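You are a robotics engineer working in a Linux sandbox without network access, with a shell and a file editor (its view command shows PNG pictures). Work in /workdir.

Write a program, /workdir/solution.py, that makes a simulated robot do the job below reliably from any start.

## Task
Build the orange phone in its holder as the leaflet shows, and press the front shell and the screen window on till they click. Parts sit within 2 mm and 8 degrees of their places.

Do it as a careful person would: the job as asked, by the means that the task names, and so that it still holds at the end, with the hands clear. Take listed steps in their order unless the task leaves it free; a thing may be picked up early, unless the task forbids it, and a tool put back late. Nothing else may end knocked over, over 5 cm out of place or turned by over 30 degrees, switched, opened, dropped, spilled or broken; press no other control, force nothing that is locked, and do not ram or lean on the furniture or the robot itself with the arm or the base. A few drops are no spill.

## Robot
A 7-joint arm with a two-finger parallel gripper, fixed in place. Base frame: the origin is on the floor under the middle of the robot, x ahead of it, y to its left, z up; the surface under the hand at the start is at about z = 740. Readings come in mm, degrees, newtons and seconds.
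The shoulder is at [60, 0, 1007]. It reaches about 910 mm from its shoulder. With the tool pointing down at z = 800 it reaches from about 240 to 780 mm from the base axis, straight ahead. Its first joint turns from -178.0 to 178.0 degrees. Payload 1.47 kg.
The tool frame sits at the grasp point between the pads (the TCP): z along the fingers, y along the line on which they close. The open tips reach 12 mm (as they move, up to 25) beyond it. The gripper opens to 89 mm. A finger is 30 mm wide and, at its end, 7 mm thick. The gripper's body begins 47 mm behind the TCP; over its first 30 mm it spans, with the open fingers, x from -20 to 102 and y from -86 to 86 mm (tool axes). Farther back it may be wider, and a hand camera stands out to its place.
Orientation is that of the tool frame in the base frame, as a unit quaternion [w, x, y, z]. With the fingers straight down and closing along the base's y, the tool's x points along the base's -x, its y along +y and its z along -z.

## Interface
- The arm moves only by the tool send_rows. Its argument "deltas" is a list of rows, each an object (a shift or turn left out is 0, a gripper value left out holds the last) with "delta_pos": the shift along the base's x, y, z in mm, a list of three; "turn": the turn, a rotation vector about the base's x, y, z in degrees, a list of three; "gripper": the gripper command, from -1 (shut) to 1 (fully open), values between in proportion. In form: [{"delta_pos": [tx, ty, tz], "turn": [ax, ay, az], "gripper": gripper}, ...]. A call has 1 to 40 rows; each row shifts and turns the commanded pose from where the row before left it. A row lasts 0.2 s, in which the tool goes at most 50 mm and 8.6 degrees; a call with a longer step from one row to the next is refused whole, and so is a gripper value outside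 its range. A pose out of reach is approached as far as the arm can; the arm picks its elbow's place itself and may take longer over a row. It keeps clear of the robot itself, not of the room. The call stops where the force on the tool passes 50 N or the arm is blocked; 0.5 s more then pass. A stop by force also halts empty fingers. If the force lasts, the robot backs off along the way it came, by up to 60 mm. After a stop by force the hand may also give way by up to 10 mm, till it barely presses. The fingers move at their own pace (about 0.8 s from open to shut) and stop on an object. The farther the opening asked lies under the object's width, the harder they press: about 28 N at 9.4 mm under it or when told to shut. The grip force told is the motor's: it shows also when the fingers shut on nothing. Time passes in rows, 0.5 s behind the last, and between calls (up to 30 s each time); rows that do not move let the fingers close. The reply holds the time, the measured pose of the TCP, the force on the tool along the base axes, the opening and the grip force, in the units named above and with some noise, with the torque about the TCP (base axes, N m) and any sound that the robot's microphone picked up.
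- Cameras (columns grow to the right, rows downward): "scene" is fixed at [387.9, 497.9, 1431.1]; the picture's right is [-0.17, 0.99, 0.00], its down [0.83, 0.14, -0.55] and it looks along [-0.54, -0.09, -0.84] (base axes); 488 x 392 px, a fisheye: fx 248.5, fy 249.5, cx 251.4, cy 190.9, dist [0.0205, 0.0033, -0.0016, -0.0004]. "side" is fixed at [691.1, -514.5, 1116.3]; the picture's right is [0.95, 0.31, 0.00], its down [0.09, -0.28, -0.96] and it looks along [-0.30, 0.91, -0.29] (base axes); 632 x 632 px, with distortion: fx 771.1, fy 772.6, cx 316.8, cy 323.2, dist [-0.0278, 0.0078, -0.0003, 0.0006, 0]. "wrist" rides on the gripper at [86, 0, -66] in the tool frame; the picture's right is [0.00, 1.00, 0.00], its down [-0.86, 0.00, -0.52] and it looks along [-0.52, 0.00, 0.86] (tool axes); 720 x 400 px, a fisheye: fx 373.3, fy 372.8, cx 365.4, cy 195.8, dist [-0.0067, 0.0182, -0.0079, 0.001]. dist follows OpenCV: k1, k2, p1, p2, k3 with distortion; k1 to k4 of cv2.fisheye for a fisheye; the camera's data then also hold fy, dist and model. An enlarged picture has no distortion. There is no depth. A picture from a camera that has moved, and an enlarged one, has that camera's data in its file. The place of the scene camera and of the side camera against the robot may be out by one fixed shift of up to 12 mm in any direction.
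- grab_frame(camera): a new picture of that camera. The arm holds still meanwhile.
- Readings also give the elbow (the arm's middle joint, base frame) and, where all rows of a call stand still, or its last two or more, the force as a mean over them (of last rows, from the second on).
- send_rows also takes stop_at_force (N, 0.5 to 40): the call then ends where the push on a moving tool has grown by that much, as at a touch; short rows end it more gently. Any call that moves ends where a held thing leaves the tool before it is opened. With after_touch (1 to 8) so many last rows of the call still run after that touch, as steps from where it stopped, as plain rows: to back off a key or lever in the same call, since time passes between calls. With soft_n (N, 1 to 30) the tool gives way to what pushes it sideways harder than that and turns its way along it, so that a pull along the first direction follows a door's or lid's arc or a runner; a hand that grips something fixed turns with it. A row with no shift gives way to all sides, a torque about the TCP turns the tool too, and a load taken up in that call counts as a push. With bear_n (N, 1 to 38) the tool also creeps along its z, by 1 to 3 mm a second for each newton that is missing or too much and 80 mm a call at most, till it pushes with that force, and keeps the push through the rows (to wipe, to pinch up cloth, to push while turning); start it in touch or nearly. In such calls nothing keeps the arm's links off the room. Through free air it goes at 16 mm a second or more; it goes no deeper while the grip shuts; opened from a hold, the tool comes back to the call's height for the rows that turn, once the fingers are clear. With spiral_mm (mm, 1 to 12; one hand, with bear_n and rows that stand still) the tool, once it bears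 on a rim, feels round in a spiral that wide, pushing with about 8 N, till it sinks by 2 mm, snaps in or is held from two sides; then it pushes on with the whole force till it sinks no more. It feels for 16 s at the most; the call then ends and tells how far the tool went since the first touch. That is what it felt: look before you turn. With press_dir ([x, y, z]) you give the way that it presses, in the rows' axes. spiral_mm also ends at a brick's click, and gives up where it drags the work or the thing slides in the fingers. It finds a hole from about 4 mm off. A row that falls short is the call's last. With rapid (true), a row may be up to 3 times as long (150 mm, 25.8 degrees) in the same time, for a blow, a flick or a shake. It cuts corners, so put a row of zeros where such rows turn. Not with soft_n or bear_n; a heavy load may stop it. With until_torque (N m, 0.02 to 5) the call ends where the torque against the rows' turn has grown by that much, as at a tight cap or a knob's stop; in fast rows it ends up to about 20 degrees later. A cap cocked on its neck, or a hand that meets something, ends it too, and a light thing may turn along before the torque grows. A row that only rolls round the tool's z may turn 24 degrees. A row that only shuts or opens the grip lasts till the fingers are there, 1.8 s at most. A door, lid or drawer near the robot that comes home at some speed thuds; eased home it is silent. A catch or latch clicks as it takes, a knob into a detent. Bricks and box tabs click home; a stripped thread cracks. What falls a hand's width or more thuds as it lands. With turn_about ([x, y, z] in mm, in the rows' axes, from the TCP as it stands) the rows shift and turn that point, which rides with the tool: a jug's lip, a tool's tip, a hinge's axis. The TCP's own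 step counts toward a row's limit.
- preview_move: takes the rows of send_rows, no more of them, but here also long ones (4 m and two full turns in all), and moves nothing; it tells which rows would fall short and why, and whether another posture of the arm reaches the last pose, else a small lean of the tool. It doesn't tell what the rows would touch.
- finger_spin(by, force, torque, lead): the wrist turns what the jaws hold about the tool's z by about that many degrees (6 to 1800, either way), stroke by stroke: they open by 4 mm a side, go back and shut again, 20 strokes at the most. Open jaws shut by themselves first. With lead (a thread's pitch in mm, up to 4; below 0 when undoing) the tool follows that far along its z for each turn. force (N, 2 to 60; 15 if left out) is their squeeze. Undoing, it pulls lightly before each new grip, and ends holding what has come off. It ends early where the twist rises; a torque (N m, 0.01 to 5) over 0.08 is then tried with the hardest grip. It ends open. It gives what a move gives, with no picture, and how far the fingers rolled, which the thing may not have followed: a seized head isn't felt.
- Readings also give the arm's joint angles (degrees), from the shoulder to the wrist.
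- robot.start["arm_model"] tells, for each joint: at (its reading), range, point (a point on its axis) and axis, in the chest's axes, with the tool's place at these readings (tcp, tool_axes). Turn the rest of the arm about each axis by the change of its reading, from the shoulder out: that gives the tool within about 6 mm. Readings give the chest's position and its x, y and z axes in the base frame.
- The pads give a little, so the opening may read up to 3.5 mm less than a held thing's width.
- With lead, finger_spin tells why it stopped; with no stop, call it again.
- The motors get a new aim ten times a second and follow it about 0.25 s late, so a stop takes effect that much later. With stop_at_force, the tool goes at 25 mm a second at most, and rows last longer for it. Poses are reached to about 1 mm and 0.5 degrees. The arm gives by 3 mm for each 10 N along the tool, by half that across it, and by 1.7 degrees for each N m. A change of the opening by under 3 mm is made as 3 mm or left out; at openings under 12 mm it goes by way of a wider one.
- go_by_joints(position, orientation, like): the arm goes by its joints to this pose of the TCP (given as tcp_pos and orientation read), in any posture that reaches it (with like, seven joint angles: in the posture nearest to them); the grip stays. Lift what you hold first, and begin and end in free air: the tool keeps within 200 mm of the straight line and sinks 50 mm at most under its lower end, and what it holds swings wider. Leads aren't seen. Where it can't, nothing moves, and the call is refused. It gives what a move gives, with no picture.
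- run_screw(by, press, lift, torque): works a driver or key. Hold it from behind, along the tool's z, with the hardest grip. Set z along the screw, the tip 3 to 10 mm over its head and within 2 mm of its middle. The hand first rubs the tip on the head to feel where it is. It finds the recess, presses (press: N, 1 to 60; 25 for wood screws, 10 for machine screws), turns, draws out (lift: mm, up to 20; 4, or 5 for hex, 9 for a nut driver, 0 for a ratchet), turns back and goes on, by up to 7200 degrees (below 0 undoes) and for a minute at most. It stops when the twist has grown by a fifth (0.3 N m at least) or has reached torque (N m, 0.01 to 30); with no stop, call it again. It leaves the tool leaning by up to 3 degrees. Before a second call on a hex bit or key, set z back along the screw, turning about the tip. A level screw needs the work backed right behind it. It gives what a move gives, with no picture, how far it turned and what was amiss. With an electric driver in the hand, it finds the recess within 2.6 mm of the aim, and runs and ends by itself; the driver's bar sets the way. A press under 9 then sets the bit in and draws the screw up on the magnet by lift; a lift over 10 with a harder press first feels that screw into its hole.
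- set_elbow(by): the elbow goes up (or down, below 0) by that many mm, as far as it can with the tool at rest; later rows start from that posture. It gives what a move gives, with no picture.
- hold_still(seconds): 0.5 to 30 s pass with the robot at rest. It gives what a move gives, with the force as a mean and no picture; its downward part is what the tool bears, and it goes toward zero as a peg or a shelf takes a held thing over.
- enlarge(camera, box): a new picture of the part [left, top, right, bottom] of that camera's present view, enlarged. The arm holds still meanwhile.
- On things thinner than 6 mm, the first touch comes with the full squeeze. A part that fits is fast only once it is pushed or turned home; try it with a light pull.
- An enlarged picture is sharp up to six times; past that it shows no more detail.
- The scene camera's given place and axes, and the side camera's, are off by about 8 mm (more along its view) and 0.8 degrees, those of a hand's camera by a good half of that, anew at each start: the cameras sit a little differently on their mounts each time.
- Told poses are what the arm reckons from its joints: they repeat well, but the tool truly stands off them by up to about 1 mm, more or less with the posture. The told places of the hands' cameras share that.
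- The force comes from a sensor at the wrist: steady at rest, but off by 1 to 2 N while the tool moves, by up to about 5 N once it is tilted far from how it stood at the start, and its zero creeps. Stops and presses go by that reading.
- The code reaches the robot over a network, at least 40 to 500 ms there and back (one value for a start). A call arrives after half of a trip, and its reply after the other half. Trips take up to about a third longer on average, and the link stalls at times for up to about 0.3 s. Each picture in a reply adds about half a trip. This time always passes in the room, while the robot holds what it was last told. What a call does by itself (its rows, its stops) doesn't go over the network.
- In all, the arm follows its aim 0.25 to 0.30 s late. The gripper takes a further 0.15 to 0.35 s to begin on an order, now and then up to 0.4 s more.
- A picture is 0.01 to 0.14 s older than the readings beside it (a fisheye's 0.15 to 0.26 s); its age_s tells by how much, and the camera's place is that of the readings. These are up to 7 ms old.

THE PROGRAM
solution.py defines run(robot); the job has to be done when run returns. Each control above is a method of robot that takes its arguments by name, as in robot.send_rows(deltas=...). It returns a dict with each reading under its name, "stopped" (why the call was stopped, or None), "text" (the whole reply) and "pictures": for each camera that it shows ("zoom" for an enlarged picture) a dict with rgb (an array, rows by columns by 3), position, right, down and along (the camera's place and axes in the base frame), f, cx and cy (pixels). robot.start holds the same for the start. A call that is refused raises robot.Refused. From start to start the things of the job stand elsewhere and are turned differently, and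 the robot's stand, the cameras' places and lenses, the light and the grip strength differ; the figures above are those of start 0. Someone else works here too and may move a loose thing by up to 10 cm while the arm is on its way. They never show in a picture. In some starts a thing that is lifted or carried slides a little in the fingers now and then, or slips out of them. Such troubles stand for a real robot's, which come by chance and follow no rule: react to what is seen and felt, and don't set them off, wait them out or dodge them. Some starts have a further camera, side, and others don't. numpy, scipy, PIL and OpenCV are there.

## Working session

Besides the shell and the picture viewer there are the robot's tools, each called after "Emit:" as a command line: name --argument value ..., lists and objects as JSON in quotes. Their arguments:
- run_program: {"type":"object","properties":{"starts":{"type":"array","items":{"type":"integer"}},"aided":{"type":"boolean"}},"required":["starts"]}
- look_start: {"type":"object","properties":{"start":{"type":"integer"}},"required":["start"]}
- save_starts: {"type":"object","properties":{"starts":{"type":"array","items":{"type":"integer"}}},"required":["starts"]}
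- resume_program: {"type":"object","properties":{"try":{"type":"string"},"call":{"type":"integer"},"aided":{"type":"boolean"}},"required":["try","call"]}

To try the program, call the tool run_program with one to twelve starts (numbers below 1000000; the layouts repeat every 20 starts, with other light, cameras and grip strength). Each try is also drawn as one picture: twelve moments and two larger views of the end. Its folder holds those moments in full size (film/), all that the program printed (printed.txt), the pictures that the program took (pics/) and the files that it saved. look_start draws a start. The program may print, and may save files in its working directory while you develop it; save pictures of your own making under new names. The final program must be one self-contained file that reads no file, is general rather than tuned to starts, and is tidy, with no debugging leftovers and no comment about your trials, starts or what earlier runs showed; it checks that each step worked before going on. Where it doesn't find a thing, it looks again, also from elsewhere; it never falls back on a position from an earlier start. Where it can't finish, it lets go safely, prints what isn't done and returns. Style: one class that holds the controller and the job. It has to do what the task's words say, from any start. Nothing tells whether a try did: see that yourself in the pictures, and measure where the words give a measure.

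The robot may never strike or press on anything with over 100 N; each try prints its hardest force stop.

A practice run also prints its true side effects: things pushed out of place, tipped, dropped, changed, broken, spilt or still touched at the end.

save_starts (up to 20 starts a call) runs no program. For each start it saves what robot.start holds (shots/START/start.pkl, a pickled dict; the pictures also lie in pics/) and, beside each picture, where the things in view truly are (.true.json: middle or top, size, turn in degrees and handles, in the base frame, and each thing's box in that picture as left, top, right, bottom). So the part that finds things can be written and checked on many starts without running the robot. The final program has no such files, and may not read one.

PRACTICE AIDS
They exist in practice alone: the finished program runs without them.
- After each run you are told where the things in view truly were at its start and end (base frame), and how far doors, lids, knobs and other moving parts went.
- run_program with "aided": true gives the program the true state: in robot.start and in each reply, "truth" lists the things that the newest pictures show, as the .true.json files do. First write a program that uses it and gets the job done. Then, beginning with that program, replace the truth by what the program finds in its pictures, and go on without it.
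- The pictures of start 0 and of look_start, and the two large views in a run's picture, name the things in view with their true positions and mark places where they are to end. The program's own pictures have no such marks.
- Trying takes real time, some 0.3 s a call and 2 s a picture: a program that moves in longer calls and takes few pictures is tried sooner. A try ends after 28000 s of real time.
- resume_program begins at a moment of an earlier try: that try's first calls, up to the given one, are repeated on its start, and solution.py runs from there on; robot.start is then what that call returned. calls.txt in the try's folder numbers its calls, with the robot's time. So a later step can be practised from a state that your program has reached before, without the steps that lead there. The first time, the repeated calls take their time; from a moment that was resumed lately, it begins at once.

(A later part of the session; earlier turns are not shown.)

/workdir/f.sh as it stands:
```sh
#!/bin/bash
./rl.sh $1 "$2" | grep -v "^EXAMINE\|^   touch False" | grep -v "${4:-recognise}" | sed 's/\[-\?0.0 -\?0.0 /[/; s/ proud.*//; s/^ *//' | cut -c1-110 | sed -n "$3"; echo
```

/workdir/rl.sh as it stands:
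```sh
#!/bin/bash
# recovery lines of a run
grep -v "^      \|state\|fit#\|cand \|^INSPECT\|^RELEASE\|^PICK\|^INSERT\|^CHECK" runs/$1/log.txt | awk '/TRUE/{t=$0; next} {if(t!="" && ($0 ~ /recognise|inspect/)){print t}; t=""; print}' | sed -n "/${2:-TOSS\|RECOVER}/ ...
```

```bash
cd /workdir/src && cat b_core.py
```

```text
class PhoneBuilder:
    """Finds the holder and the parts with the wrist camera, and fits the parts by sight and by feel."""

    def __init__(self, robot):
        self.robot = robot
        self.reply = robot.start
        self.aim = self.tool()
        self.lens = robot.start['pictures']['wrist']
        self.mount = inverse(self.aim) @ self.told_camera(self.lens)
        self.hand_eye = self.mount
        self.balance = np.ones(3, np.float32)
        self.opening = self.reply['opening']
        self.elbow_side = 1
        self.clicked = False
        self.shaken = False
        self.felt_bias = 0
        self.holder = None
        self.fitted = {}
        self.homes = {}
        self.loose = {}
        self.overviews = []
        self.before = []
        self.chart = None
        self.held = None
        self.width = 0

    # Moving

    def tool(self):
        w, x, y, z = self.reply['orientation']
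        return pose(self.reply['tcp_pos'], Rotation.from_quat([x, y, z, w]).as_rotvec(degrees=True))

    def force(self):
        return np.array(self.reply['contact_force'], float)

    def rows(self, start, goal, step):
        shift, turn = goal[:3, 3] - start[:3, 3], turn_of(goal @ inverse(start))
        count = int(max(1, np.ceil(np.linalg.norm(shift) / step), np.ceil(np.linalg.norm(turn) / 8)))
        return [{'delta_pos': (shift / count).tolist(), 'turn': (turn / count).tolist()}] * count

    def move(self, *legs, opening=None, settle=0, **options):
        """Goes through legs of (pose, mm a row). Returns whether it got to the end unstopped."""
        rows, goal = [], self.aim
        for target, step in legs:
            rows, goal = rows + self.rows(goal, target, step), target
        rows += [{}] * settle
        if opening is not None:
            self.opening = opening
            rows = [{**row, 'gripper': float(np.clip(opening / 44.5 - 1, -1, 1))} for row in rows or [{}]]
        for first in range(0, len(rows), 40):
            self.reply = self.robot.send_rows(deltas=rows[first:first + 40], **options)
            for sound in re.findall('snap|click|pop', self.reply.get('heard', '')):
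                self.clicked = sound != 'pop'
            if self.reply['stopped']:
                self.aim = self.tool()
                return False
        # The arm lands off its aim, partly by chance and partly for good; the aim takes over the lasting part.
        miss, load = inverse(goal) @ self.tool(), np.linalg.norm(self.force())
        astray = np.linalg.norm(miss[:3, 3]) > 4 + load
        share = 1 if astray else .4 if legs and load < 2.5 else 0
        self.aim = goal @ pose(share * miss[:3, 3], share * turn_of(miss))
        return not astray

    def kinematics(self, joints):
        """The tool's pose at these joint angles, the joints' axes and places, and the Jacobian."""
        model, chest = self.robot.start['arm_model'], self.robot.start['chest position']
        link, axes, points = pose(chest), [], []
        for axis, point, turn in zip(np.array(model['axis']), np.array(model['point']), joints - model['at']):
            axes.append(link[:3, :3] @ axis)
            points.append(apply(link, point))
            link = link @ pose(point, axis * turn)
            link[:3, 3] -= link[:3, :3] @ point
        tool = link @ np.r_[np.c_[np.transpose(model['tool_axes']), model['tcp']], [[0, 0, 0, 1]]]
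        return tool, np.array(axes), points, np.r_[np.cross(axes, tool[:3, 3] - points).T / 300, np.transpose(axes)]

    def posture(self, goal, swivel=40):
        """Joint angles for a pose, or None. The elbow is swung to one side, away from the arm's singular postures."""
        swivel, bearing = swivel * self.elbow_side, bearing_of(goal)
        joints = (np.array([bearing, 45, 0, 120, 0, 40, bearing - yaw_of(goal)])
                  + np.sign(swivel) * np.array([55, 0, -60, 0, 70, 0, -55]))
        limits = np.array(self.robot.start['arm_model']['range'])
        for _ in range(40):
            tool, axes, points, jacobian = self.kinematics(joints)
            miss = np.r_[(goal[:3, 3] - tool[:3, 3]) / 300, np.radians(turn_of(goal @ inverse(tool))),
                         -.3 * (np.sin(np.radians(swivel)) + axes[3, 2])]
            if np.linalg.norm(miss) < 2e-3:
                joints[6] = (joints[6] + 180) % 360 - 180
                free = (joints > limits[:, 0] + JOINT_MARGINS).all() and (joints < limits[:, 1] - JOINT_MARGINS).all()
                at_mast = points[2][0] < -50 and points[2][1] > 0
                return joints if free and not at_mast and np.linalg.norm(jacobian, -2) > .12 else None
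            slope = np.r_[jacobian, [np.r_[.3 * np.cross(axes[:3], axes[3])[:, 2], np.zeros(4)]]]
            step = np.degrees(np.linalg.solve(slope.T @ slope + 1e-3 * np.eye(7), slope.T @ miss))
            joints = joints + step / max(1, abs(step).max() / 15)
        return None

    def clear(self, tool, opening=89):
        """Whether the hand is clear of what stands round the work."""
        tips = [(x, side * (opening / 2 + 7), finger_reach(opening)) for x in (-15, 15) for side in (-1, 1)]
        for points, margin in ((HAND, 13), (tips, 4)):
            x, y, height = (apply(inverse(self.holder) @ tool, points) + (0, 0, HOLDER_TOP - TABLE)).T
            if ((y > LEAFLET_FOOT - margin + LEAFLET_SLOPE * height) | (x < MATS_END) & (height < CLUTTER_HEIGHT)).any():
                return False
        return True

    def reaches(self, tool, opening=89):
        return self.clear(tool, opening) and self.posture(tool) is not None

    def swing(self, goal):
        """Goes to a pose in free air by the joints, into the planned posture."""
        x, y, z, w = Rotation.from_matrix(goal[:3, :3]).as_quat()
        for swivel in (40, 25, 10, -25):
            joints = self.posture(goal, swivel)
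            if joints is None:
                continue
            sweep = (self.kinematics(between)[0] for between in np.linspace(self.reply['joint angles'], joints, 14)[1:])
            if self.holder is not None and not all(map(self.clear, sweep)):
                continue
            try:
                self.reply = self.robot.go_by_joints(position=goal[:3, 3].tolist(), orientation=[w, x, y, z],
                                                     like=joints.tolist())
            except self.robot.Refused:
                continue
            self.aim = self.tool() if self.reply['stopped'] else goal
            return not self.reply['stopped']
        return False

    def unwind(self):
        """Rises and sets the elbow right, if it has wandered. Returns whether it had."""
        planned = self.posture(self.aim)
        wandered = 0 if planned is None else abs(planned - self.reply['joint angles']).max()
        if wandered > 22:
            self.move((raised(self.aim, TABLE + 90 + wandered), 35))
            if not self.swing(self.aim):
                self.swing(lookout(bearing_of(self.holder)))
        return wandered > 22

    def route(self, start, goal, step):
        """Legs from one pose to another, with the hand turning the way that its last joint allows."""
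        ends = [self.posture(start), self.posture(goal)]
        roll = 0 if any(joints is None for joints in ends) else ends[0][6] - ends[1][6]
        if abs(roll) < 140:
            return [(start, step), (goal, step)]
        halfway = pose((start[:3, 3] + goal[:3, 3]) / 2, (0, 0, roll / 2)) @ shifted(start, -start[:3, 3])
        return [(start, step), (halfway, step), (goal, step)]

    def travel(self, goal, opening=None):
        """Takes the hand over the work to a pose. Returns whether it got there."""
        def go():
            return self.move(*self.route(raised(self.aim, TABLE + 62), raised(goal, TABLE + 62), 40), (goal, 12),
                             opening=opening, settle=7)

        if self.aim[2, 3] < TABLE + 55:
            self.move((raised(self.aim, TABLE + 62), 12))
        self.unwind()
        if not go():
            self.move((raised(self.aim, TABLE + 200), 25))
            return self.swing(raised(goal, TABLE + 200)) and go()
        singular = np.linalg.norm(self.kinematics(np.array(self.reply['joint angles']))[3], -2) < .08
        return go() if singular and goal[2, 3] < TABLE + 90 and self.unwind() else True

    def carry(self, goal):
        """Takes a part gently to a pose in free air, by a way over the work if the arm can't go straight."""
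        return self.move(*self.route(self.aim, goal, 12), settle=5) or self.holds() and self.travel(goal)

    def land(self, goal):
        """Comes down slowly to a pose, again while the arm lands off it. Too low does less harm than too high."""
        for attempt in range(9):
            if not self.move((shifted(goal, (0, 0, 2)), 3), (goal, .5), settle=1):
                return False
            miss = self.tool()[:3, 3] - goal[:3, 3]
            if -.22 - .1 * attempt < miss[2] < .22 + .02 * attempt and np.linalg.norm(miss[:2]) < .66 + .12 * attempt:
                break
        return True

    def touch(self, depth, fast=0):
        """Feels straight down by up to `depth`, the first `fast` mm quickly. Returns whether it met something."""
        start = self.aim
        if self.move((shifted(start, (0, 0, -fast)), 1.2), (shifted(start, (0, 0, -depth)), .5), stop_at_force=3):
            return False
        self.aim = shifted(start, (0, 0, self.tool()[2, 3] - start[2, 3]))
        return True

    def fingertip_height(self):
        reach = finger_reach(self.reply['opening'] if self.reply['opening'] > 1 else -2)
        return apply(self.tool(), [(x, 0, reach) for x in (-15, 15)])[:, 2].min()

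    # Seeing

    @staticmethod
    def told_camera(picture):
        axes = Rotation.from_matrix(np.c_[picture['right'], picture['down'], picture['along']])
        return pose(picture['position'], axes.as_rotvec(degrees=True))

    def view_of(self, picture, field=200):
        tool = self.told_camera(picture) @ inverse(self.mount)
        return dict(image=picture['rgb'].astype(np.float32), tool=tool, camera=tool @ self.hand_eye,
                    centre=np.array([picture['cx'], picture['cy']]), field=field, balance=self.balance,
                    fingers=[(tool, finger_blocks(self.reply['opening']))],
                    focal=np.array([picture['f'], picture.get('fy', picture['f'])]),
                    fisheye=picture['dist'] if picture.get('model') == 'fisheye' else None)

    def photo(self, points, margin=10):
        """An enlarged picture from the wrist that holds these points with a margin in mm."""
        lens = {**self.view_of(self.lens), 'camera': self.tool() @ self.hand_eye}
        limit = np.array(lens['image'].shape[1::-1])
        pixels = project(lens, points).reshape(-1, 2).clip(0, limit)
        pad = margin * lens['focal'][0] / np.linalg.norm(np.mean(points, 0) - lens['camera'][:3, 3])
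        half = np.clip(np.ptp(pixels, axis=0).max() / 2 + pad, 62, limit.min() / 2)
        middle = np.clip((pixels.min(0) + pixels.max(0)) / 2, half, limit - half)
        reply = self.robot.enlarge(camera='wrist', box=np.r_[middle - half, middle + half].tolist())
        return self.view_of(reply['pictures']['zoom'])

    def corners(self, name, where):
        width, length, height = SIZES[name]
        return apply(where, [(x * width / 2, y * length / 2, z) for x in (-1, 1) for y in (-1, 1) for z in (0, height)])

    def viewpoint(self, point, yaw, lean, away):
        """The tool pose at which the camera looks straight at a point."""
        tool = attitude(yaw, lean)
        camera = tool @ self.hand_eye
        return shifted(tool, np.asarray(point) - camera[:3, 2] * away - camera[:3, 3])

    def find_holder(self):
        """Looks from the start pose, then from lookouts round the robot, until it sees the holder."""
        view = self.view_of(self.lens, 450)
        start = bearing_of(self.aim)
        self.move((raised(self.aim, 1100), 40), opening=89)
        for bearing in sorted((-45, -15, 15, 45, 75), key=lambda b: abs(b - start)) + [None]:
            likeness, guess = spot(view, 'holder', range(-180, 0, 5), HOLDER_TOP)[0]
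            where, found = fit_holder(view, guess, 5)
            if likeness > .6 and found > .75:
                # The keypad end faces the robot.
                backward = where[:2, 1] @ where[:2, 3] < 0
                self.holder = pose((*where[:2, 3], HOLDER_TOP), (0, 0, yaw_of(where) + 180 * backward))
                return True
            if bearing is not None:
                self.swing(lookout(bearing))
                self.move(settle=5)
                view = self.view_of(self.robot.grab_frame(camera='wrist')['pictures']['wrist'], 450)
        return False

    def calibrate(self):
        """Measures how the camera sits on the hand, from views of the holder and two touches on it."""
        # The elbow swings toward the robot's front, which keeps it off the mast behind.
        self.elbow_side = -1 if bearing_of(self.holder) > 0 else 1
        self.move((raised(self.aim, 1100), 40))
        self.swing(lookout(bearing_of(self.holder)))
        sights, touches = [], []

        def sight(span):
            view = self.photo(self.corners('holder', self.holder), 5)
            where, found = fit_holder(view, self.holder, span)
            if found > .75:
                sights.append((view['tool'], inverse(view['camera']) @ where))
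                self.solve_hand_eye(sights, touches)
            return found > .75

        for yaw, lean in ((0, 25), (60, 25), (0, 45), (-60, 20), (0, 5)):
            holder = self.holder
            tool = self.viewpoint(holder[:3, 3], yaw_of(holder) + yaw, lean, 190)
            if self.posture(tool) is not None and self.travel(tool):
                sight(12 if sights else 24)
        for lean in (0, 25):
            tool = self.holder @ tip_at((0, -30, 0), 0, lean, -2)
            self.travel(shifted(tool, (0, 0, 4)), opening=0)
            if self.touch(9) and sight(3):
                touches.append(sights[-1][1])
                self.solve_hand_eye(sights, touches)
        return len(sights) >= 5 and len(touches) == 2

    def solve_hand_eye(self, sights, touches):
        marks = self.corners('holder', np.eye(4))[::2]
        tips = [(x, 0, finger_reach(-2)) for x in (-15, 15)]

        def poses(x):
            return self.mount @ pose(x[:3], x[3:6]), self.holder @ pose(x[6:9], (0, 0, x[9]))

        def misses(x):
            hand_eye, holder = poses(x)
            return np.concatenate(
                [(apply(tool @ hand_eye @ seen, marks) - apply(holder, marks)).ravel() for tool, seen in sights]
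                + [[20 * apply(inverse(hand_eye @ seen), tips)[:, 2].min() for seen in touches], x[:3] / 20, x[3:6] / 4])

        self.hand_eye, self.holder = poses(least_squares(misses, np.zeros(10)).x)

    def look_down(self, point, away):
        """Takes the camera above a point, or as nearly above it as the arm can. Returns whether it got there."""
        tools = (self.viewpoint(point, yaw_of(self.holder) + yaw, lean, away) for yaw, lean in (
            (0, 31), (0, 22), (0, 12), (180, 31), (-90, 31), (90, 31), (0, 0), (180, 15), (-90, 15), (90, 15)))
        return any(self.travel(tool, opening=89) for tool in tools if self.reaches(tool))

    def wide_photo(self):
        camera = self.tool() @ self.hand_eye
        view = self.photo(apply(camera, [(0, 0, 100)]), 100)
        return {**view, 'image': view['image'].astype(np.uint8), 'fitted': set(self.fitted)}

    def survey(self, places):
        """Takes overview pictures above these places in the holder's frame."""
        views = [self.wide_photo() for x, y in places if self.look_down(apply(self.holder, (x, y, 0)), 290)]
        for view in views:
            colours = view['image'][::4, ::4].reshape(-1, 3)
            mat = colours[is_mat(colours)]
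            if len(mat) > 1000:
                view['balance'] = self.balance = (MAT / np.median(mat, axis=0)).astype(np.float32)
        return views
```

```bash
cd /workdir && grep -n -B22 -A14 "passed its limit" runs/036_start1209/log.txt | grep -v "fit#\|cand \|state" | cut -c1-200; sed -n 1,140p src/a_head.py | grep -n "def finger_reach" ; grep -n -A6 "def finger_reach" src/a_head.py
```

```text
983-   recognise 0.80 top [63.77 -146.74 -5.28][-0.02 -11.38 2.13]
984-      444 send t=955.1 p=[468.8, 63.0, 849.0] F=[0.1, 0.2, 0.0] o=88.8 [-101, 42, 90, 153, -60, 18, -6]  
985-   TRUE [63.52 -147.00 -4.07] yaw 2 tilt 11 [740.0, 752.0]
987-   examine ('top', '[63.77 -146.77 -5.21][-0.02 -11.38 2.13]')
988-RESCUE ('board', 'top') [63.77 -146.77 -5.21][-0.02 -11.38 2.13] 1
989-      446 send t=958.6 p=[564.2, 103.3, 943.8] F=[0.0, 0.2, 0.2] o=88.8 [-84, 44, 95, 132, -46, 33, -7]  
990-   TRUE [63.52 -147.00 -4.07] yaw 2 tilt 11 [740.0, 752.0]
991-   grips [(-2, 21, 0, '-1.3'), (-4, 32, 0, '-1.3'), (-1, 11, 0, '-1.3'), (0, 10, 0, '1.7'), (-180, 10, 0, '1.7')]
992-      448 send t=965.8 p=[477.1, 122.0, 815.1] F=[0.3, 0.2, 0.1] o=56.8 [-73, 27, 78, 147, -62, 17, 10]  
993-      449 send t=968.7 p=[477.6, 122.4, 780.8] F=[0.4, 0.3, 0.0] o=56.8 [-58, 27, 61, 145, -73, 12, 19]  
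994-      450 send t=973.7 p=[477.2, 122.4, 768.6] F=[0.3, 0.1, 0.0] o=56.8  T21 
995-   touch True tip -6.68 proud -16.18
996-      451 send t=975.7 p=[477.3, 122.3, 770.8] F=[0.2, 0.0, -0.1] o=56.8   
997-      452 send t=977.6 p=[477.1, 122.3, 770.7] F=[0.4, 0.4, 0.1] o=56.8   
998-      453 send t=979.5 p=[477.3, 122.3, 769.6] F=[0.6, 0.2, 0.2] o=56.8   
999-      454 send t=981.4 p=[476.9, 122.2, 770.7] F=[0.3, 0.3, -0.2] o=56.8   
1000-      455 send t=983.2 p=[477.2, 122.1, 769.5] F=[0.3, 0.3, -0.1] o=56.8   
1001-      456 send t=985.1 p=[477.2, 122.2, 770.3] F=[0.5, 0.4, 0.1] o=56.8   
1002:      457 send t=986.9 p=[477.5, 122.2, 772.5] F=[-1.4, -1.0, 4.0] o=36.0  stopped in row 1: the force on the tool passed its limit at 60 N (the readings are from after the stop); the commanded p
1003-RELEASE board
1004-      458 send t=988.9 p=[478.2, 122.2, 773.8] F=[0.2, 0.2, 0.2] o=40.8   
1005-      459 send t=990.4 p=[477.6, 122.6, 790.0] F=[0.5, 0.2, -0.1] o=40.8   
1006-EXAMINE [63.77 -146.77 -5.21][-0.02 -11.38 2.13] 8
1007-      460 send t=991.3 p=[477.3, 122.0, 801.8] F=[0.5, 0.4, -0.3] o=40.8   
1008-      461 send t=995.0 p=[444.3, 90.2, 848.1] F=[0.1, 0.1, 0.1] o=88.4 [-103, 37, 94, 158, -60, 12, -1]  
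1009-   TRUE [53.62 -145.61 -5.07] yaw 2 tilt 8 [740.0, 750.0]
274:def finger_reach(opening):
275-    """How far the fingertips stand beyond the TCP; they swing on links of 55 mm."""
276-    return np.sqrt(55 ** 2 - ((opening - 18) / 2) ** 2) - 29.95
277-
278-
279-def is_small(name):
280-    return min(SIZES[name][:2]) < 30
```

```bash
cd /workdir && grep -n -B22 -A14 "passed its limit" runs/036_start1206/log.txt | grep -v "fit#\|cand \|state" | cut -c1-200
```

```text
1628-   recognise 0.93 top [-48.57 14.08 1.22][0.11 -23.33 1.10]
1629-      799 send t=1667.6 p=[434.6, -181.2, 837.7] F=[-1.2, 1.0, 0.3] o=88.4 [74, 28, -101, 152, 91, 37, -100]  
1631-   examine ('top', '[-48.59 14.14 0.12][0.11 -23.33 1.10]')
1632-RESCUE ('shell', 'top') [-48.59 14.14 0.12][0.11 -23.33 1.10] 0
1633-      801 send t=1671.1 p=[448.5, -92.9, 936.6] F=[-1.3, 1.0, 0.4] o=88.4 [104, 52, -123, 154, 76, 53, -69]  
1634-   grips []
1635-      803 send t=1682.7 p=[477.9, -137.6, 798.6] F=[0.3, -0.8, -0.5] o=0.0 [44, 83, -88, 99, 59, 104, 122]  
1636-      804 send t=1687.0 p=[478.2, -137.6, 789.4] F=[0.5, -0.5, 0.3] o=0.0  T18 
1637-   touch True tip 10.95 proud -6.22
1638-      805 send t=1695.6 p=[395.9, -137.4, 775.7] F=[0.7, 0.4, 0.6] o=0.0 [54, 84, -87, 119, 59, 97, 115]  
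1639:      806 send t=1699.7 p=[362.8, -137.5, 770.8] F=[0.2, -0.3, 0.7] o=0.0 [58, 84, -86, 126, 59, 95, 113] stopped in row 18: the force on the tool passed its limit at 50 N (the readings are from 
1640-RELEASE shell
1641-      807 send t=1701.2 p=[363.5, -138.0, 789.2] F=[0.2, -0.4, -0.4] o=0.0   
1642-   drag True [-23.21 -153.42 0.12][0.11 -23.33 1.10]
1643-EXAMINE [-23.21 -153.42 0.12][0.11 -23.33 1.10] 8
1644-      808 send t=1702.3 p=[362.9, -137.6, 802.6] F=[0.2, -0.8, -0.7] o=0.0   
1645-      809 send t=1703.3 p=[363.4, -137.6, 870.2] F=[0.7, -0.5, -0.5] o=0.0   
1646-      810 go_b t=1704.9 p=[362.8, -137.8, 869.8] F=[0.4, -0.9, -0.2] o=0.0 [61, 40, -87, 126, 24, 82, 134]  
1647-      811 send t=1714.0 p=[296.8, -160.1, 858.4] F=[-0.9, 0.0, 0.0] o=88.7 [22, -75, -67, 165, -66, 70, 9]  
```

```bash
cd /workdir && cat vf.py; ./f.sh 036_start1206 "TOSS shell" 1,30p | cut -c1-200; sed -n 1647,1665p runs/036_start1206/log.txt | cut -c1-180; grep -n "TRUE\|recognise" runs/036_start1203/log.txt | tail -32 | cut -c1-140
```

```text
# vf.py run fitnumbers... [-c cols] [-s size] [-z margin] [-n]
import sys,pickle,os
exec(open('/workdir/src/a_head.py').read())
a=sys.argv[1:]; o=dict(c=4,s=480,z=14,n=0)
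for k in list(o):
    if '-'+k in a: i=a.index('-'+k); o[k]=int(a[i+1]); del a[i:i+2]
tiles=[]; run=None
for x in a:
    if not x.split(',')[0].isdigit(): run=x; continue
    ns=[int(t) for t in x.split(',')]; ds=[pickle.load(open('/workdir/runs/%s/fit%04d.pkl'%(run,n),'rb')) for n in ns]
    d=ds[0]; v=d['view']; im=cv2.imread('/workdir/runs/%s/img%04d.jpg'%(run,v['id']))[:,:,::-1]; v['image']=im
    w,l,h=SIZES[d['name']]; P=project(v,apply(d['M'],[(x*(w/2+o['z']),y*(l/2+o['z']),z) for x in(-1,1) for y in(-1,1) for z in(0,h)])).clip(0,im.shape[0])
    half=np.ptp(P,axis=0).max()/2; mid=(P.min(0)+P.max(0))/2; k=o['s']/(2*half)
    A=np.array([[k,0,-(mid[0]-half)*k],[0,k,-(mid[1]-half)*k]]); t=cv2.warpAffine(np.ascontiguousarray(im[:,:,::-1]),A,(o['s'],o['s']),flags=cv2.INTER_CUBIC)
    t=(255*(t/255.)**.75).astype(np.uint8)
    for d,col in zip(ds,[(0,255,0),(255,0,255),(0,255,255)]):
        if o['n']: break
        ol=outline_of(d['name']); eye=v['camera'][:3,3]; near=((apply(inverse(d['M']),eye)[:2]-ol[:,:2])*ol[:,2:4]).sum(1)>0
        pl=apply(d['M'],np.c_[ol[:,:2],np.where(near,ol[:,5],ol[:,4])]); hid=hidden(pl,eye,d['solids'])
        for p,hh in zip(project(v,pl)@A[:,:2].T+A[:,2],hid): cv2.circle(t,tuple((p*4).astype(int).tolist()),4,(0,0,255) if hh else col,-1,shift=2)
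    cv2.putText(t,'%s #%s %s %.2f'%(run.split('start')[1],x,ds[0]['name'],ds[0]['f']),(4,16),0,.5,(0,255,255),1); tiles.append(t)
while len(tiles)%o['c']: tiles.append(tiles[0]*0)
cv2.imwrite('/workdir/v/a.png',np.vstack([np.hstack(tiles[i:i+o['c']]) for i in range(0,len(tiles),o['c'])]))
TOSS shell [-36.6 11.5 0] 6.25984162881239
RECOVER shell
arrivals#796 ['[-47.9 19]', '[-133.3 53]']
examine ('top', '[-48.5 14.1 0][0.1 -23.3 1]')
RESCUE ('shell', 'top') [-48.5 14.1 0][0.1 -23.3 1] 0
grips []
touch True tip 10.9
drag True [-23.2 -153.4 0][0.1 -23.3 1]
examine None
arrivals#816 ['[-44.8 -25]', '[-183.5 170]']
examine ('top', '[-50.6 -55.7 -0][0.4 -21.8 2]')
RESCUE ('shell', 'top') [-50.6 -55.7 -0][0.4 -21.8 2] 0
grips [(-6, 26, 0, '-0.5'), (-174, 26, 0, '-0.5'), (-11, 36, 0, '-0.5'), (-169, 36, 0, '-0.5'), (-3, 20, 0, '-
touch True tip 9.7
drag True [-24.3 -154.0 -0][0.4 -21.8 2]
examine None
arrivals#836 ['[-35.0 -87]']
examine ('top', '[-32.6 -107.7 4][1.4 -30.9 5]')
RESCUE ('shell', 'top') [-32.6 -107.7 4][1.4 -30.9 5] 0
grips [(-180, 10, 0, '4.3'), (0, 20, 0, '4.4'), (-180, 20, 0, '4.4'), (0, 32, 0, '6.0'), (-6, 25, 0, '-5.0')]
touch True tip 9.2
touch True part-seat [-133.6 52.9 -8] [2]
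touch True part-seat [-133.5 53.2 -8] [0.1 0.0 2]
examine ('top', '[-131.4 53.4 -4][3]')
recover True
=> shell False off  picks 1 touches 2 t=1905 real 328
REVIEW
touch True tip 13.0
RUB [1.0 -1.8 0]
touch True tip 13.0

      811 send t=1714.0 p=[296.8, -160.1, 858.4] F=[-0.9, 0.0, 0.0] o=88.7 [22, -75, -67, 165, -66, 70, 9]  
   fit#435 shell/top f=0.06 d=[0.24 0.61 0.03] [-0.51 1.06 0.38] at [-23.38 -152.79 0.08] [-8.12 -21.74 36.78]
   fit#436 shell/top f=0.06 d=[0.12 0.25 -0.40] [-0.01 0.64 0.25] at [-23.28 -152.52 -0.31] [-8.38 -21.11 36.97]
   fit#437 shell/top f=0.07 d=[0.53 -0.14 -0.16] [0.31 0.96 0.58] at [-22.75 -152.31 -0.27] [-8.50 -20.05 37.51]
   fit#438 shell/top f=0.07 d=[-0.14 0.91 1.44] [0.05 5.58 -1.23] at [-23.36 -152.63 1.63] [10.36 -16.89 -38.98]
   fit#439 shell/top f=0.07 d=[-0.08 0.52 0.86] [0.11 0.89 -0.17] at [-23.39 -152.24 2.56] [10.79 -16.07 -39.04]
   fit#440 shell/top f=0.07 d=[-0.07 0.03 0.39] [0.02 1.01 -0.08] at [-23.54 -152.20 2.92] [11.16 -15.10 -39.00]
   fit#441 shell/top f=0.22 d=[0.72 0.07 0.36] [1.58 -9.94 -2.75] at [-47.73 -119.03 0.57] [0.85 -18.02 2.36]
   fit#442 shell/top f=0.22 d=[0.01 0.01 0.01] [0.09 -0.10 -0.04] at [-47.73 -119.03 0.59] [0.95 -18.11 2.33]
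   fit#443 shell/top f=0.22 d=[1.07 0.46 2.05] [-0.29 -2.23 0.15] at [-47.36 -118.58 2.88] [0.68 -20.35 2.42]
   fit#444 shell/top f=0.20 d=[-0.12 -0.23 -0.07] [2.14 -2.69 -3.90] at [-50.71 -119.42 0.03] [-1.98 -37.06 5.18]
   fit#445 shell/top f=0.20 d=[0.32 0.07 0.30] [0.05 -0.16 -0.04] at [-50.64 -119.33 0.45] [-1.91 -37.21 5.16]
   fit#446 shell/top f=0.20 d=[0.54 0.09 0.49] [-0.01 -0.21 0.03] at [-50.51 -119.19 1.16] [-1.92 -37.43 5.19]
   fit#447 shell/top f=0.22 d=[2.88 -0.33 0.21] [-2.00 2.40 0.16] at [-48.38 -121.79 1.88] [2.94 -31.65 1.74]
   fit#448 shell/top f=0.20 d=[-0.64 -0.65 -0.76] [-0.24 0.66 0.22] at [-48.49 -122.40 0.87] [2.63 -31.00 1.91]
   fit#449 shell/top f=0.22 d=[-1.00 0.96 -1.24] [-0.06 0.83 0.07] at [-48.76 -121.40 -0.67] [2.53 -30.18 1.98]
   fit#450 shell/top f=0.26 d=[0.90 0.13 -2.05] [1.11 0.81 -2.90] at [-48.88 -118.94 -1.20] [1.42 -29.46 2.57]
   fit#451 shell/top f=0.25 d=[-0.68 0.18 -0.76] [0.64 0.22 -0.62] at [-49.11 -118.75 -2.20] [2.20 -29.22 2.13]
   fit#452 shell/top f=0.26 d=[-0.08 0.02 -0.11] [0.02 0.07 -0.01] at [-49.13 -118.73 -2.33] [2.22 -29.15 2.13]
1334:   TRUE [-210.28 -161.66 20.94] yaw 0 tilt 0 [768.0, 776.0]
1338:   TRUE [2.99 -44.59 19.94] yaw -1 tilt 2 [767.0, 776.0]
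1341:   TRUE [2.99 -44.59 19.94] yaw -1 tilt 2 [767.0, 776.0]
1359:   TRUE [0.98 -44.15 12.15] yaw 0 tilt 0 [760.0, 767.0]
1373:   TRUE [-119.04 -156.50 6.32] yaw 0 tilt 0 [753.0, 760.0]
1378:   TRUE [-119.04 -156.50 6.32] yaw 0 tilt 0 [753.0, 760.0]
1381:   TRUE [-119.04 -156.50 6.32] yaw 0 tilt 0 [753.0, 760.0]
1400:   TRUE [-119.04 -156.50 24.32] yaw 0 tilt 1 [771.0, 778.0]
1403:   TRUE [0.75 -16.22 23.31] yaw -1 tilt 1 [770.0, 778.0]
1405:   TRUE [0.75 -16.22 23.31] yaw -1 tilt 1 [770.0, 778.0]
1423:   TRUE [0.93 -16.00 11.78] yaw 0 tilt 0 [760.0, 767.0]
1426:   TRUE [1.01 -16.30 11.96] yaw 0 tilt 0 [760.0, 767.0]
1437:   TRUE [1.01 -16.30 11.96] yaw 0 tilt 0 [760.0, 767.0]
1442:   TRUE [1.01 -16.30 11.96] yaw 0 tilt 0 [760.0, 767.0]
1445:   TRUE [1.32 -16.31 11.72] yaw 0 tilt 0 [760.0, 767.0]
1457:   TRUE [1.32 -16.31 11.72] yaw 0 tilt 0 [760.0, 767.0]
1471:   TRUE [1.25 -16.18 11.82] yaw 0 tilt 0 [760.0, 767.0]
1485:   TRUE [0.53 -16.43 11.86] yaw 0 tilt 0 [760.0, 767.0]
1488:   TRUE [0.91 -16.20 12.02] yaw 0 tilt 0 [760.0, 767.0]
1661:   recognise 0.70 top [-14.81 16.80 15.88][25.03 4.19 -2.20]
1721:   recognise 0.40 top [-125.31 -74.12 2.42][-5.08 19.92 -0.80]
1782:   recognise 0.43 top [-122.08 -74.97 -3.53][-6.11 35.34 -1.96]
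1843:   recognise 0.43 top [-121.50 -75.02 -4.05][-5.03 35.11 -1.58]
1901:   recognise 0.37 top [-216.88 -157.64 -16.84][-10.41 14.70 -1.61]
1977:   recognise 0.71 top [-14.59 17.30 29.24][3.55 -15.37 -1.06]
2050:   recognise 0.60 top [-4.09 20.17 13.21][4.22 -35.38 -4.72]
2112:   recognise 0.60 top [15.21 24.35 21.41][0.11 1.83 -0.00]
2175:   recognise 0.43 top [-122.14 -75.26 -6.33][-6.53 35.02 -1.96]
2236:   recognise 0.43 top [-121.92 -74.85 -4.78][-4.95 34.06 -1.56]
2294:   recognise 0.37 top [-218.10 -154.93 -5.22][-8.44 7.03 -0.81]
2360:   recognise 0.65 top [-9.43 23.49 24.06][27.30 6.87 88.81]
2422:   recognise 0.49 top [19.53 -9.52 -3.51][-11.18 21.60 -2.45]
```

```bash
cd /workdir/src && cat z_dev.py
```

```text
import pickle,os,sys,time,re
np.set_printoptions(precision=2,suppress=True,linewidth=200)
_fit=fit; _n=[0]; _B=[None]; _Q=[0]
def V(a): return '['+' '.join('%.2f'%x for x in a)+']'
def HP(M): R=inverse(_B[0].holder)@M; return V(R[:3,3])+V(turn_of(R))
def fit(view,name,guess,slack,solids=(),span=0.,yaws=(0,)):
    M,f=_fit(view,name,guess,slack,solids,span,yaws)
    if _Q[0]: return M,f
    _n[0]+=1; D=inverse(guess)@M; H=_B[0].holder; R=M if H is None else inverse(H)@M
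    print('   fit#%d %s f=%.2f d=%s %s at %s %s'%(_n[0],name if isinstance(name,str) else '/'.join(name),f,V(D[:3,3]),V(turn_of(D)),V(R[:3,3]),V(turn_of(R))))
    if 'id' not in view:
        view['id']=_n[0]; cv2.imwrite('img%04d.jpg'%_n[0],view['image'].astype(np.uint8)[:,:,::-1],[1,97])
    pickle.dump(dict(view={k:v for k,v in view.items() if k!='image'},name=name,guess=guess,slack=slack,solids=solids,span=span,yaws=yaws,M=M,f=f),open('fit%04d.pkl'%_n[0],'wb'))
    return M,f
_arr=arrivals
def arrivals(before,after,name,known):
    r=_arr(before,after,name,known); b=_B[0]; print('   arrivals#%d'%b.robot.n,[V(apply(inverse(b.holder),p)[:2]) for p in r[:5]])
    pickle.dump([before,after],open('survey_%d.pkl'%b.robot.n,'wb')); return r
_rec=recognise
def recognise(*a):
    r=_rec(*a); print('   recognise %.2f %s %s'%(r[0],r[1][1],HP(r[2]))); return r
NM={'phone cell':'cell','vibrator motor':'motor','rear camera':'camera','torch diode':'left diode','aerial strip':'aerial','mouthpiece capsule':'mouthpiece','main board':'board','phone screen':'screen','call key strip':'call keys','rear housing':'housing'}
class Spy:
    def __init__(s,r): s.r=r; s.Refused=r.Refused; s.start=r.start; s.n=0
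    def __getattr__(s,k):
        def f(**kw):
            try: r=getattr(s.r,k)(**kw)
            except s.r.Refused as e: print('   REFUSED',k,e); raise
            s.n+=1
            if r.get('truth') is not None and _B[0].cur:
                b=_B[0]; T=r['truth']; T=T['things'] if isinstance(T,dict) else T
                T=sorted(T,key=lambda t:np.linalg.norm(np.subtract(t['centre'],b.reply['tcp_pos'])))
                for t in T:
                    if NM.get(t['name'],t['name'])==b.cur.replace('right diode','left diode') and k=='enlarge':
                        print('   TRUE',V(apply(inverse(b.holder),t['centre'])),'yaw %.0f'%((t['yaw']-yaw_of(b.holder)+180)%360-180),'tilt',t.get('tilt'),t['foot_top_z']); break
            if 'tcp_pos' in r and k!='enlarge':
                known={'stopped','text','clock','tcp_pos','orientation','contact_force','torque','opening','grip_force','joint angles','elbow','pictures','chest position','chest axes','truth','stops so far'}
                ex={a:str(b)[:90] for a,b in r.items() if a not in known and not a.startswith(('mean','joints allow','stopped in row'))}
                st=re.sub(r'stopped in row (\d+): the force on the tool changed by as much.*',r'T\1',r['stopped'] or '')[:330]
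                print('      %d %s t=%.1f p=%s F=%s o=%s %s %s %s'%(s.n,k[:4],r['clock'],r['tcp_pos'],r['contact_force'],r['opening'],np.round(r['joint angles']).astype(int).tolist() if k!='send_rows' or len(kw['deltas'])>9 and 'stop_at_force' not in kw else '',st,ex or ''))
            return r
        return f
def toss(b,name):
    g=b.rng; a=apply(inverse(b.holder),(b.tool()@b.held)[:3,3]); t=g.uniform(0,1); t=1 if g.uniform()<.15 else t
    if name=='board' and GAP: t=g.uniform(.62,.9)
    p=a*(1-t)+apply(inverse(b.holder),b.seat(name)[:3,3])*t+(*g.uniform(-1,1,2)*(25 if is_small(name) else 12),0); p[1]=np.clip(p[1],-140,85 if is_small(name) else 45); p[2]=0
    for i in range(30):
        lean=g.choice([-30,-20,0,25,55]) if is_small(name) else np.degrees(np.arcsin(abs(b.held[0,2])))+g.uniform(-8,8)
        T=attitude(yaw_of(b.aim)-90+g.uniform(-1,1)*(50 if is_small(name) else 12),lean); T=shifted(T,apply(b.holder,p)-(T@b.held)[:3,3]); T[2,3]+=b.clear_height()-750+max(4,30*np.sin(np.radians(-lean)))
        if b.reaches(T): break
    print('TOSS',name,V(p),lean); del b.loose[name]
    b.move((shifted(b.aim,(0,0,15)),8),*b.route(shifted(b.aim,(0,0,15)),T,12),settle=2); b.move(opening=b.width+8); b.summary.append('toss'); return False
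def wrap(b,k):
    o=getattr(b,k)
    def f(*a,**kw):
        if k=='rub' and b.held is None: print('   RUB',V(a[0]))
        if k in('assemble','pick','inspect','insert','check','recover'): print('%s %s'%(k.upper(),a[0]))
        if k=='release': print('RELEASE',b.cur)
        if k=='rescue': print('RESCUE',a[0],HP(a[1]),a[2]); b.n_res+=1
        if k=='examine': print('EXAMINE',HP(a[1]),a[2])
        if k=='review' and a[0] in COVERED: print('REVIEW')
        if k=='assemble':
            if b.cur!=a[0]: b.n_ins=b.n_pick=b.n_res=0; b.t0=time.time()
            b.cur=a[0]
        if k in('assemble','check','recover'): save(b)
        if k=='candidates': _Q[0]=1
        if k=='pick': b.n_pick+=1
        if k=='insert' and a[0] in b.tosses: b.tosses.remove(a[0]); return toss(b,a[0])
        r=o(*a,**kw)
        if k=='free_grips' and a[2]<1: r=list(islice(r,5))
        _Q[0]=0
        if k=='rub' and b.held is not None: D=inverse(b.seat(b.cur))@b.tool()@b.held; print('   touch Wiggle part-seat %s %s'%(V(D[:3,3]),V(turn_of(D))))
        if k=='touch':
            extra='tip %.2f'%(b.fingertip_height()-b.holder[2,3])
            if b.held is not None:
                D=inverse(b.seat(b.cur))@b.tool()@b.held; extra='part-seat %s %s'%(V(D[:3,3]),V(turn_of(D))); b.n_ins+=1
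            elif b.cur: extra+=' proud %.2f'%(b.fingertip_height()-apply(b.seat(b.cur),FEEL_AT.get(b.cur,(0,0,SIZES[b.cur][2])))[2]-b.felt_bias*(b.cur in FELT_FLAT))
            print('   touch',r,extra)
        elif k=='candidates': print('   cand',a[0],[('%.2f'%s,V((inverse(b.holder)@w)[:2,3]),round(yaw_of(inverse(b.holder)@w))) for s,w in r[:3]])
        elif k=='inspect': print('   inspect',None if r is None else HP(r[0]))
        elif k=='examine': print('   examine',None if r is None else (r[1][1],HP(r[2])))
        elif k=='drag': print('   drag',r,HP(b.loose[a[0][0]])); b.summary+=['drag']*r
        elif k=='free_grips' and a[2]<1: print('   grips',[(round(yaw_of(g)-90),round(np.degrees(np.arccos(-g[2,2]))),round(_),'%.1f'%apply(g,(-15,0,finger_reach(w)))[2]) for g,w,_ in r[:6]])
        elif k=='pick':
            x=''
            if b.held is not None: x='low %.2f lean %.0f dz 0'%(apply(inverse(b.held),[(x,0,finger_reach(b.reply['opening'])) for x in(-15,15)])[:,2].min(),np.degrees(np.arcsin(b.held[0,2]))*1)
            print('   pick',r,x)
        elif k=='assemble':
            ok=a[0] in b.fitted
            print('=> %s %s off %s picks %d touches %d t=%.0f real %.0f'%(a[0],ok,V(b.fitted[a[0]][:2,3]) if ok else '',b.n_pick,b.n_ins,b.reply['clock'],time.time()-b.t0))
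            if ok or not r: b.summary.append('%s%s:%d/%d%s'%('' if r else 'FAIL ',a[0][:7],b.n_pick,b.n_ins,'R%d'%b.n_res if b.n_res else ''))
        elif k=='calibrate': X=inverse(b.mount)@b.hand_eye; print('CAL',r,X[:3,3],turn_of(X),b.holder[:3,3])
        elif k=='take_stock': pickle.dump(b.overviews,open('survey_0.pkl','wb')); print('STOCK',len(b.homes),len(b.overviews))
        elif k in('insert','find_holder','check','press','recover'): print('  ',k,r)
        if k=='swing' and not r: print('   NOSWING',b.reply['joint angles']); b.summary.append('noswing')
        if k=='insert' and not r: b.summary.append('LOST')
        if k=='assemble' and not r and GOON and a[0] not in('housing','board','shell'): b.fitted[a[0]]=np.eye(4); return True
        return r
    setattr(b,k,f)
GOON=True; TOSS=None; GAP=False
def save(b):
    d={k:v for k,v in b.__dict__.items() if k!='robot' and not callable(v) and k not in('overviews','reply','lens','before')}
    d['reply']={k:v for k,v in b.reply.items() if k!='pictures'}
    pickle.dump(d,open('state_%d.pkl'%b.robot.n,'wb')); print('   state',b.robot.n)
def run(robot):
    spy=Spy(robot)
    b=_B[0]=PhoneBuilder(spy); b.cur=None; b.summary=[]; b.rng=np.random.default_rng(int(robot.start['pictures']['wrist']['rgb'].sum()))
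    b.tosses=list(TOSS(b.rng)) if TOSS else []
    for k in('assemble','pick','inspect','press','insert','release','check','touch','calibrate','find_holder','candidates','rub','recover','examine','rescue','review','free_grips','take_stock','drag','swing'): wrap(b,k)
    so=sys.stdout; sys.stdout=open('log.txt','w',buffering=1)
    try: b.build()
    except Exception:
        import traceback; traceback.print_exc(file=sys.stdout); b.summary.append('CRASH '+traceback.format_exc()[-300:])
    finally:
        sys.stdout=so; print(' '.join(s for s in b.summary if not s.endswith((':1/1',':1/2'))),'| fitted',len(b.fitted))
def only(b):
    need=set(b.tosses)|{'housing'}|set(EXTRA)
    if need&{'earpiece','screen','number pad','call keys','shell','window'}: need.add('board')
    if 'window' in need: need.add('shell')
    for name in STEPS:
        for i in range(5):
            if name in need and name not in b.fitted and not b.assemble(name): return
EXTRA=[]
def short(): PhoneBuilder.finish=only
SMALL=[n for n in HOUSING_POCKETS if n!='cell']
BIG=['cell','board','screen','number pad','call keys','earpiece','shell','window','housing']
```

```bash
cd /workdir && grep -n "fit#" runs/036_start1203/log.txt | awk -F: '$1>1600' | awk '{print $2}' | sed 's/fit#//' > /tmp/n.txt; ls runs/036_start1203/img*.jpg | tail -20; sed -n 1975,2000p runs/036_start1203/log.txt | grep -v "fit#" | cut -c1-250; sed -n 2110,2125p runs/036_start1203/log.txt | cut -c1-200
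```

```text
runs/036_start1203/img0399.jpg
runs/036_start1203/img0402.jpg
runs/036_start1203/img0406.jpg
runs/036_start1203/img0460.jpg
runs/036_start1203/img0461.jpg
runs/036_start1203/img0515.jpg
runs/036_start1203/img0569.jpg
runs/036_start1203/img0623.jpg
runs/036_start1203/img0677.jpg
runs/036_start1203/img0731.jpg
runs/036_start1203/img0732.jpg
runs/036_start1203/img0786.jpg
runs/036_start1203/img0787.jpg
runs/036_start1203/img0841.jpg
runs/036_start1203/img0842.jpg
runs/036_start1203/img0896.jpg
runs/036_start1203/img0950.jpg
runs/036_start1203/img1004.jpg
runs/036_start1203/img1058.jpg
runs/036_start1203/img1059.jpg
   recognise 0.71 top [-14.59 17.30 29.24][3.55 -15.37 -1.06]
      826 send t=1747.9 p=[641.7, 264.3, 862.4] F=[-1.9, -0.7, 0.3] o=88.7 [-35, 50, 64, 109, -64, 28, 16]  
   examine ('top', '[-14.50 15.78 16.46][3.55 -15.37 -1.06]')
RESCUE ('window', 'top') [-14.50 15.78 16.46][3.55 -15.37 -1.06] 0
      828 send t=1751.4 p=[538.1, 298.4, 939.1] F=[-1.5, -1.2, 0.3] o=88.7 [-50, 36, 84, 125, -57, 29, 24]  
   grips [(0, 20, 0, '-2.5'), (0, 32, 0, '-2.5'), (0, 45, 0, '-2.5'), (0, 10, 0, '-2.5'), (-180, 10, 0, '-2.5')]
      830 send t=1758.5 p=[639.0, 330.8, 836.1] F=[-1.2, -0.3, 0.5] o=54.1 [-11, 47, 52, 99, -75, 40, 32]  
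      831 send t=1761.2 p=[638.3, 330.5, 800.4] F=[-1.5, -0.6, 0.6] o=54.1 [-10, 51, 50, 99, -80, 39, 36]  
      832 send t=1765.5 p=[638.5, 330.7, 788.9] F=[-1.6, -0.8, 0.5] o=54.1   
   touch False tip 12.58 proud -4.40
      833 send t=1767.5 p=[638.5, 330.8, 790.3] F=[-1.6, -0.7, 0.3] o=54.1   
      834 send t=1769.7 p=[637.9, 330.8, 791.3] F=[-1.7, 0.3, 2.1] o=32.3   
RELEASE window
      835 send t=1770.5 p=[638.0, 330.7, 791.2] F=[-1.8, 0.2, 2.1] o=32.3   
      836 send t=1771.8 p=[637.9, 330.6, 791.0] F=[-1.2, -0.6, 0.5] o=37.7   
      837 send t=1773.2 p=[638.3, 330.5, 809.0] F=[-1.3, -0.6, 0.5] o=37.7   
EXAMINE [-14.50 15.78 16.46][3.55 -15.37 -1.06] 8
      838 send t=1776.9 p=[610.8, 295.4, 865.7] F=[-2.0, -0.9, 0.3] o=88.7 [-33, 47, 64, 112, -67, 26, 24]  
   fit#839 window/top f=0.58 d=[0.01 -0.02 -0.04] [0.51 0.17 0.06] at [15.98 23.47 14.71] [0.28 1.93 0.02]
   fit#840 window/top f=0.58 d=[-0.00 -0.00 0.01] [0.09 -0.03 0.01] at [15.98 23.47 14.72] [0.37 1.90 0.03]
   recognise 0.60 top [15.21 24.35 21.41][0.11 1.83 -0.00]
      846 send t=1803.9 p=[668.4, 246.6, 862.9] F=[-1.6, -1.0, 0.5] o=88.7 [-35, 53, 64, 104, -62, 30, 11]  
   fit#841 window/top f=0.41 d=[1.01 0.70 0.00] [0.00 0.00 0.09] at [16.22 25.05 21.38] [0.11 1.83 0.09]
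   examine ('top', '[15.21 24.35 21.41][0.11 1.83 -0.00]')
   cand window [('0.54', '[-96.88 85.93]', 0), ('0.51', '[-96.10 -32.29]', 0), ('0.43', '[-99.96 -117.84]', 90)]
      848 send t=1810.6 p=[416.2, 312.8, 939.5] F=[-1.6, -1.0, 0.3] o=88.7 [-72, 30, 111, 144, -59, 27, 38]  
   arrivals#849 ['[-115.57 -75.71]']
EXAMINE [-116.23 -76.22 1.94][-0.00 0.00 -0.00] 3.5
      850 send t=1814.6 p=[474.2, 304.1, 851.2] F=[-1.6, -1.0, 0.4] o=88.7 [-36, 24, 63, 136, -71, 9, 44]  
   fit#842 window/top f=0.38 d=[0.02 -0.81 0.79] [0.06 0.12 0.40] at [-113.38 -74.16 2.73] [0.05 0.12 0.40]
   fit#843 window/top f=0.38 d=[0.02 0.03 0.24] [-0.07 -0.08 0.01] at [-113.36 -74.13 2.97] [-0.02 0.03 0.41]
   fit#844 window/top f=0.38 d=[0.01 0.02 0.10] [-0.13 -0.10 0.01] at [-113.35 -74.11 3.08] [-0.15 -0.07 0.42]
   fit#845 window/top f=0.38 d=[-0.04 -0.77 0.92] [-0.49 -0.37 -3.53] at [-113.39 -74.12 2.85] [-0.48 -0.38 0.47]
   fit#846 window/top f=0.38 d=[0.03 0.03 0.26] [-0.02 -0.03 -0.01] at [-113.36 -74.09 3.12] [-0.50 -0.42 0.46]
```

```bash
cd /workdir && python - <<'E'
import cv2,numpy as np
r='runs/036_start1203/'
t=[cv2.resize(cv2.imread(r+'img%04d.jpg'%n),(480,480)) for n in (406,460,677,731,732,786,1004,1058)]
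cv2.imwrite('v/a.png',np.vstack([np.hstack(t[:4]),np.hstack(t[4:])]))
E
```

```text
(no output)
```

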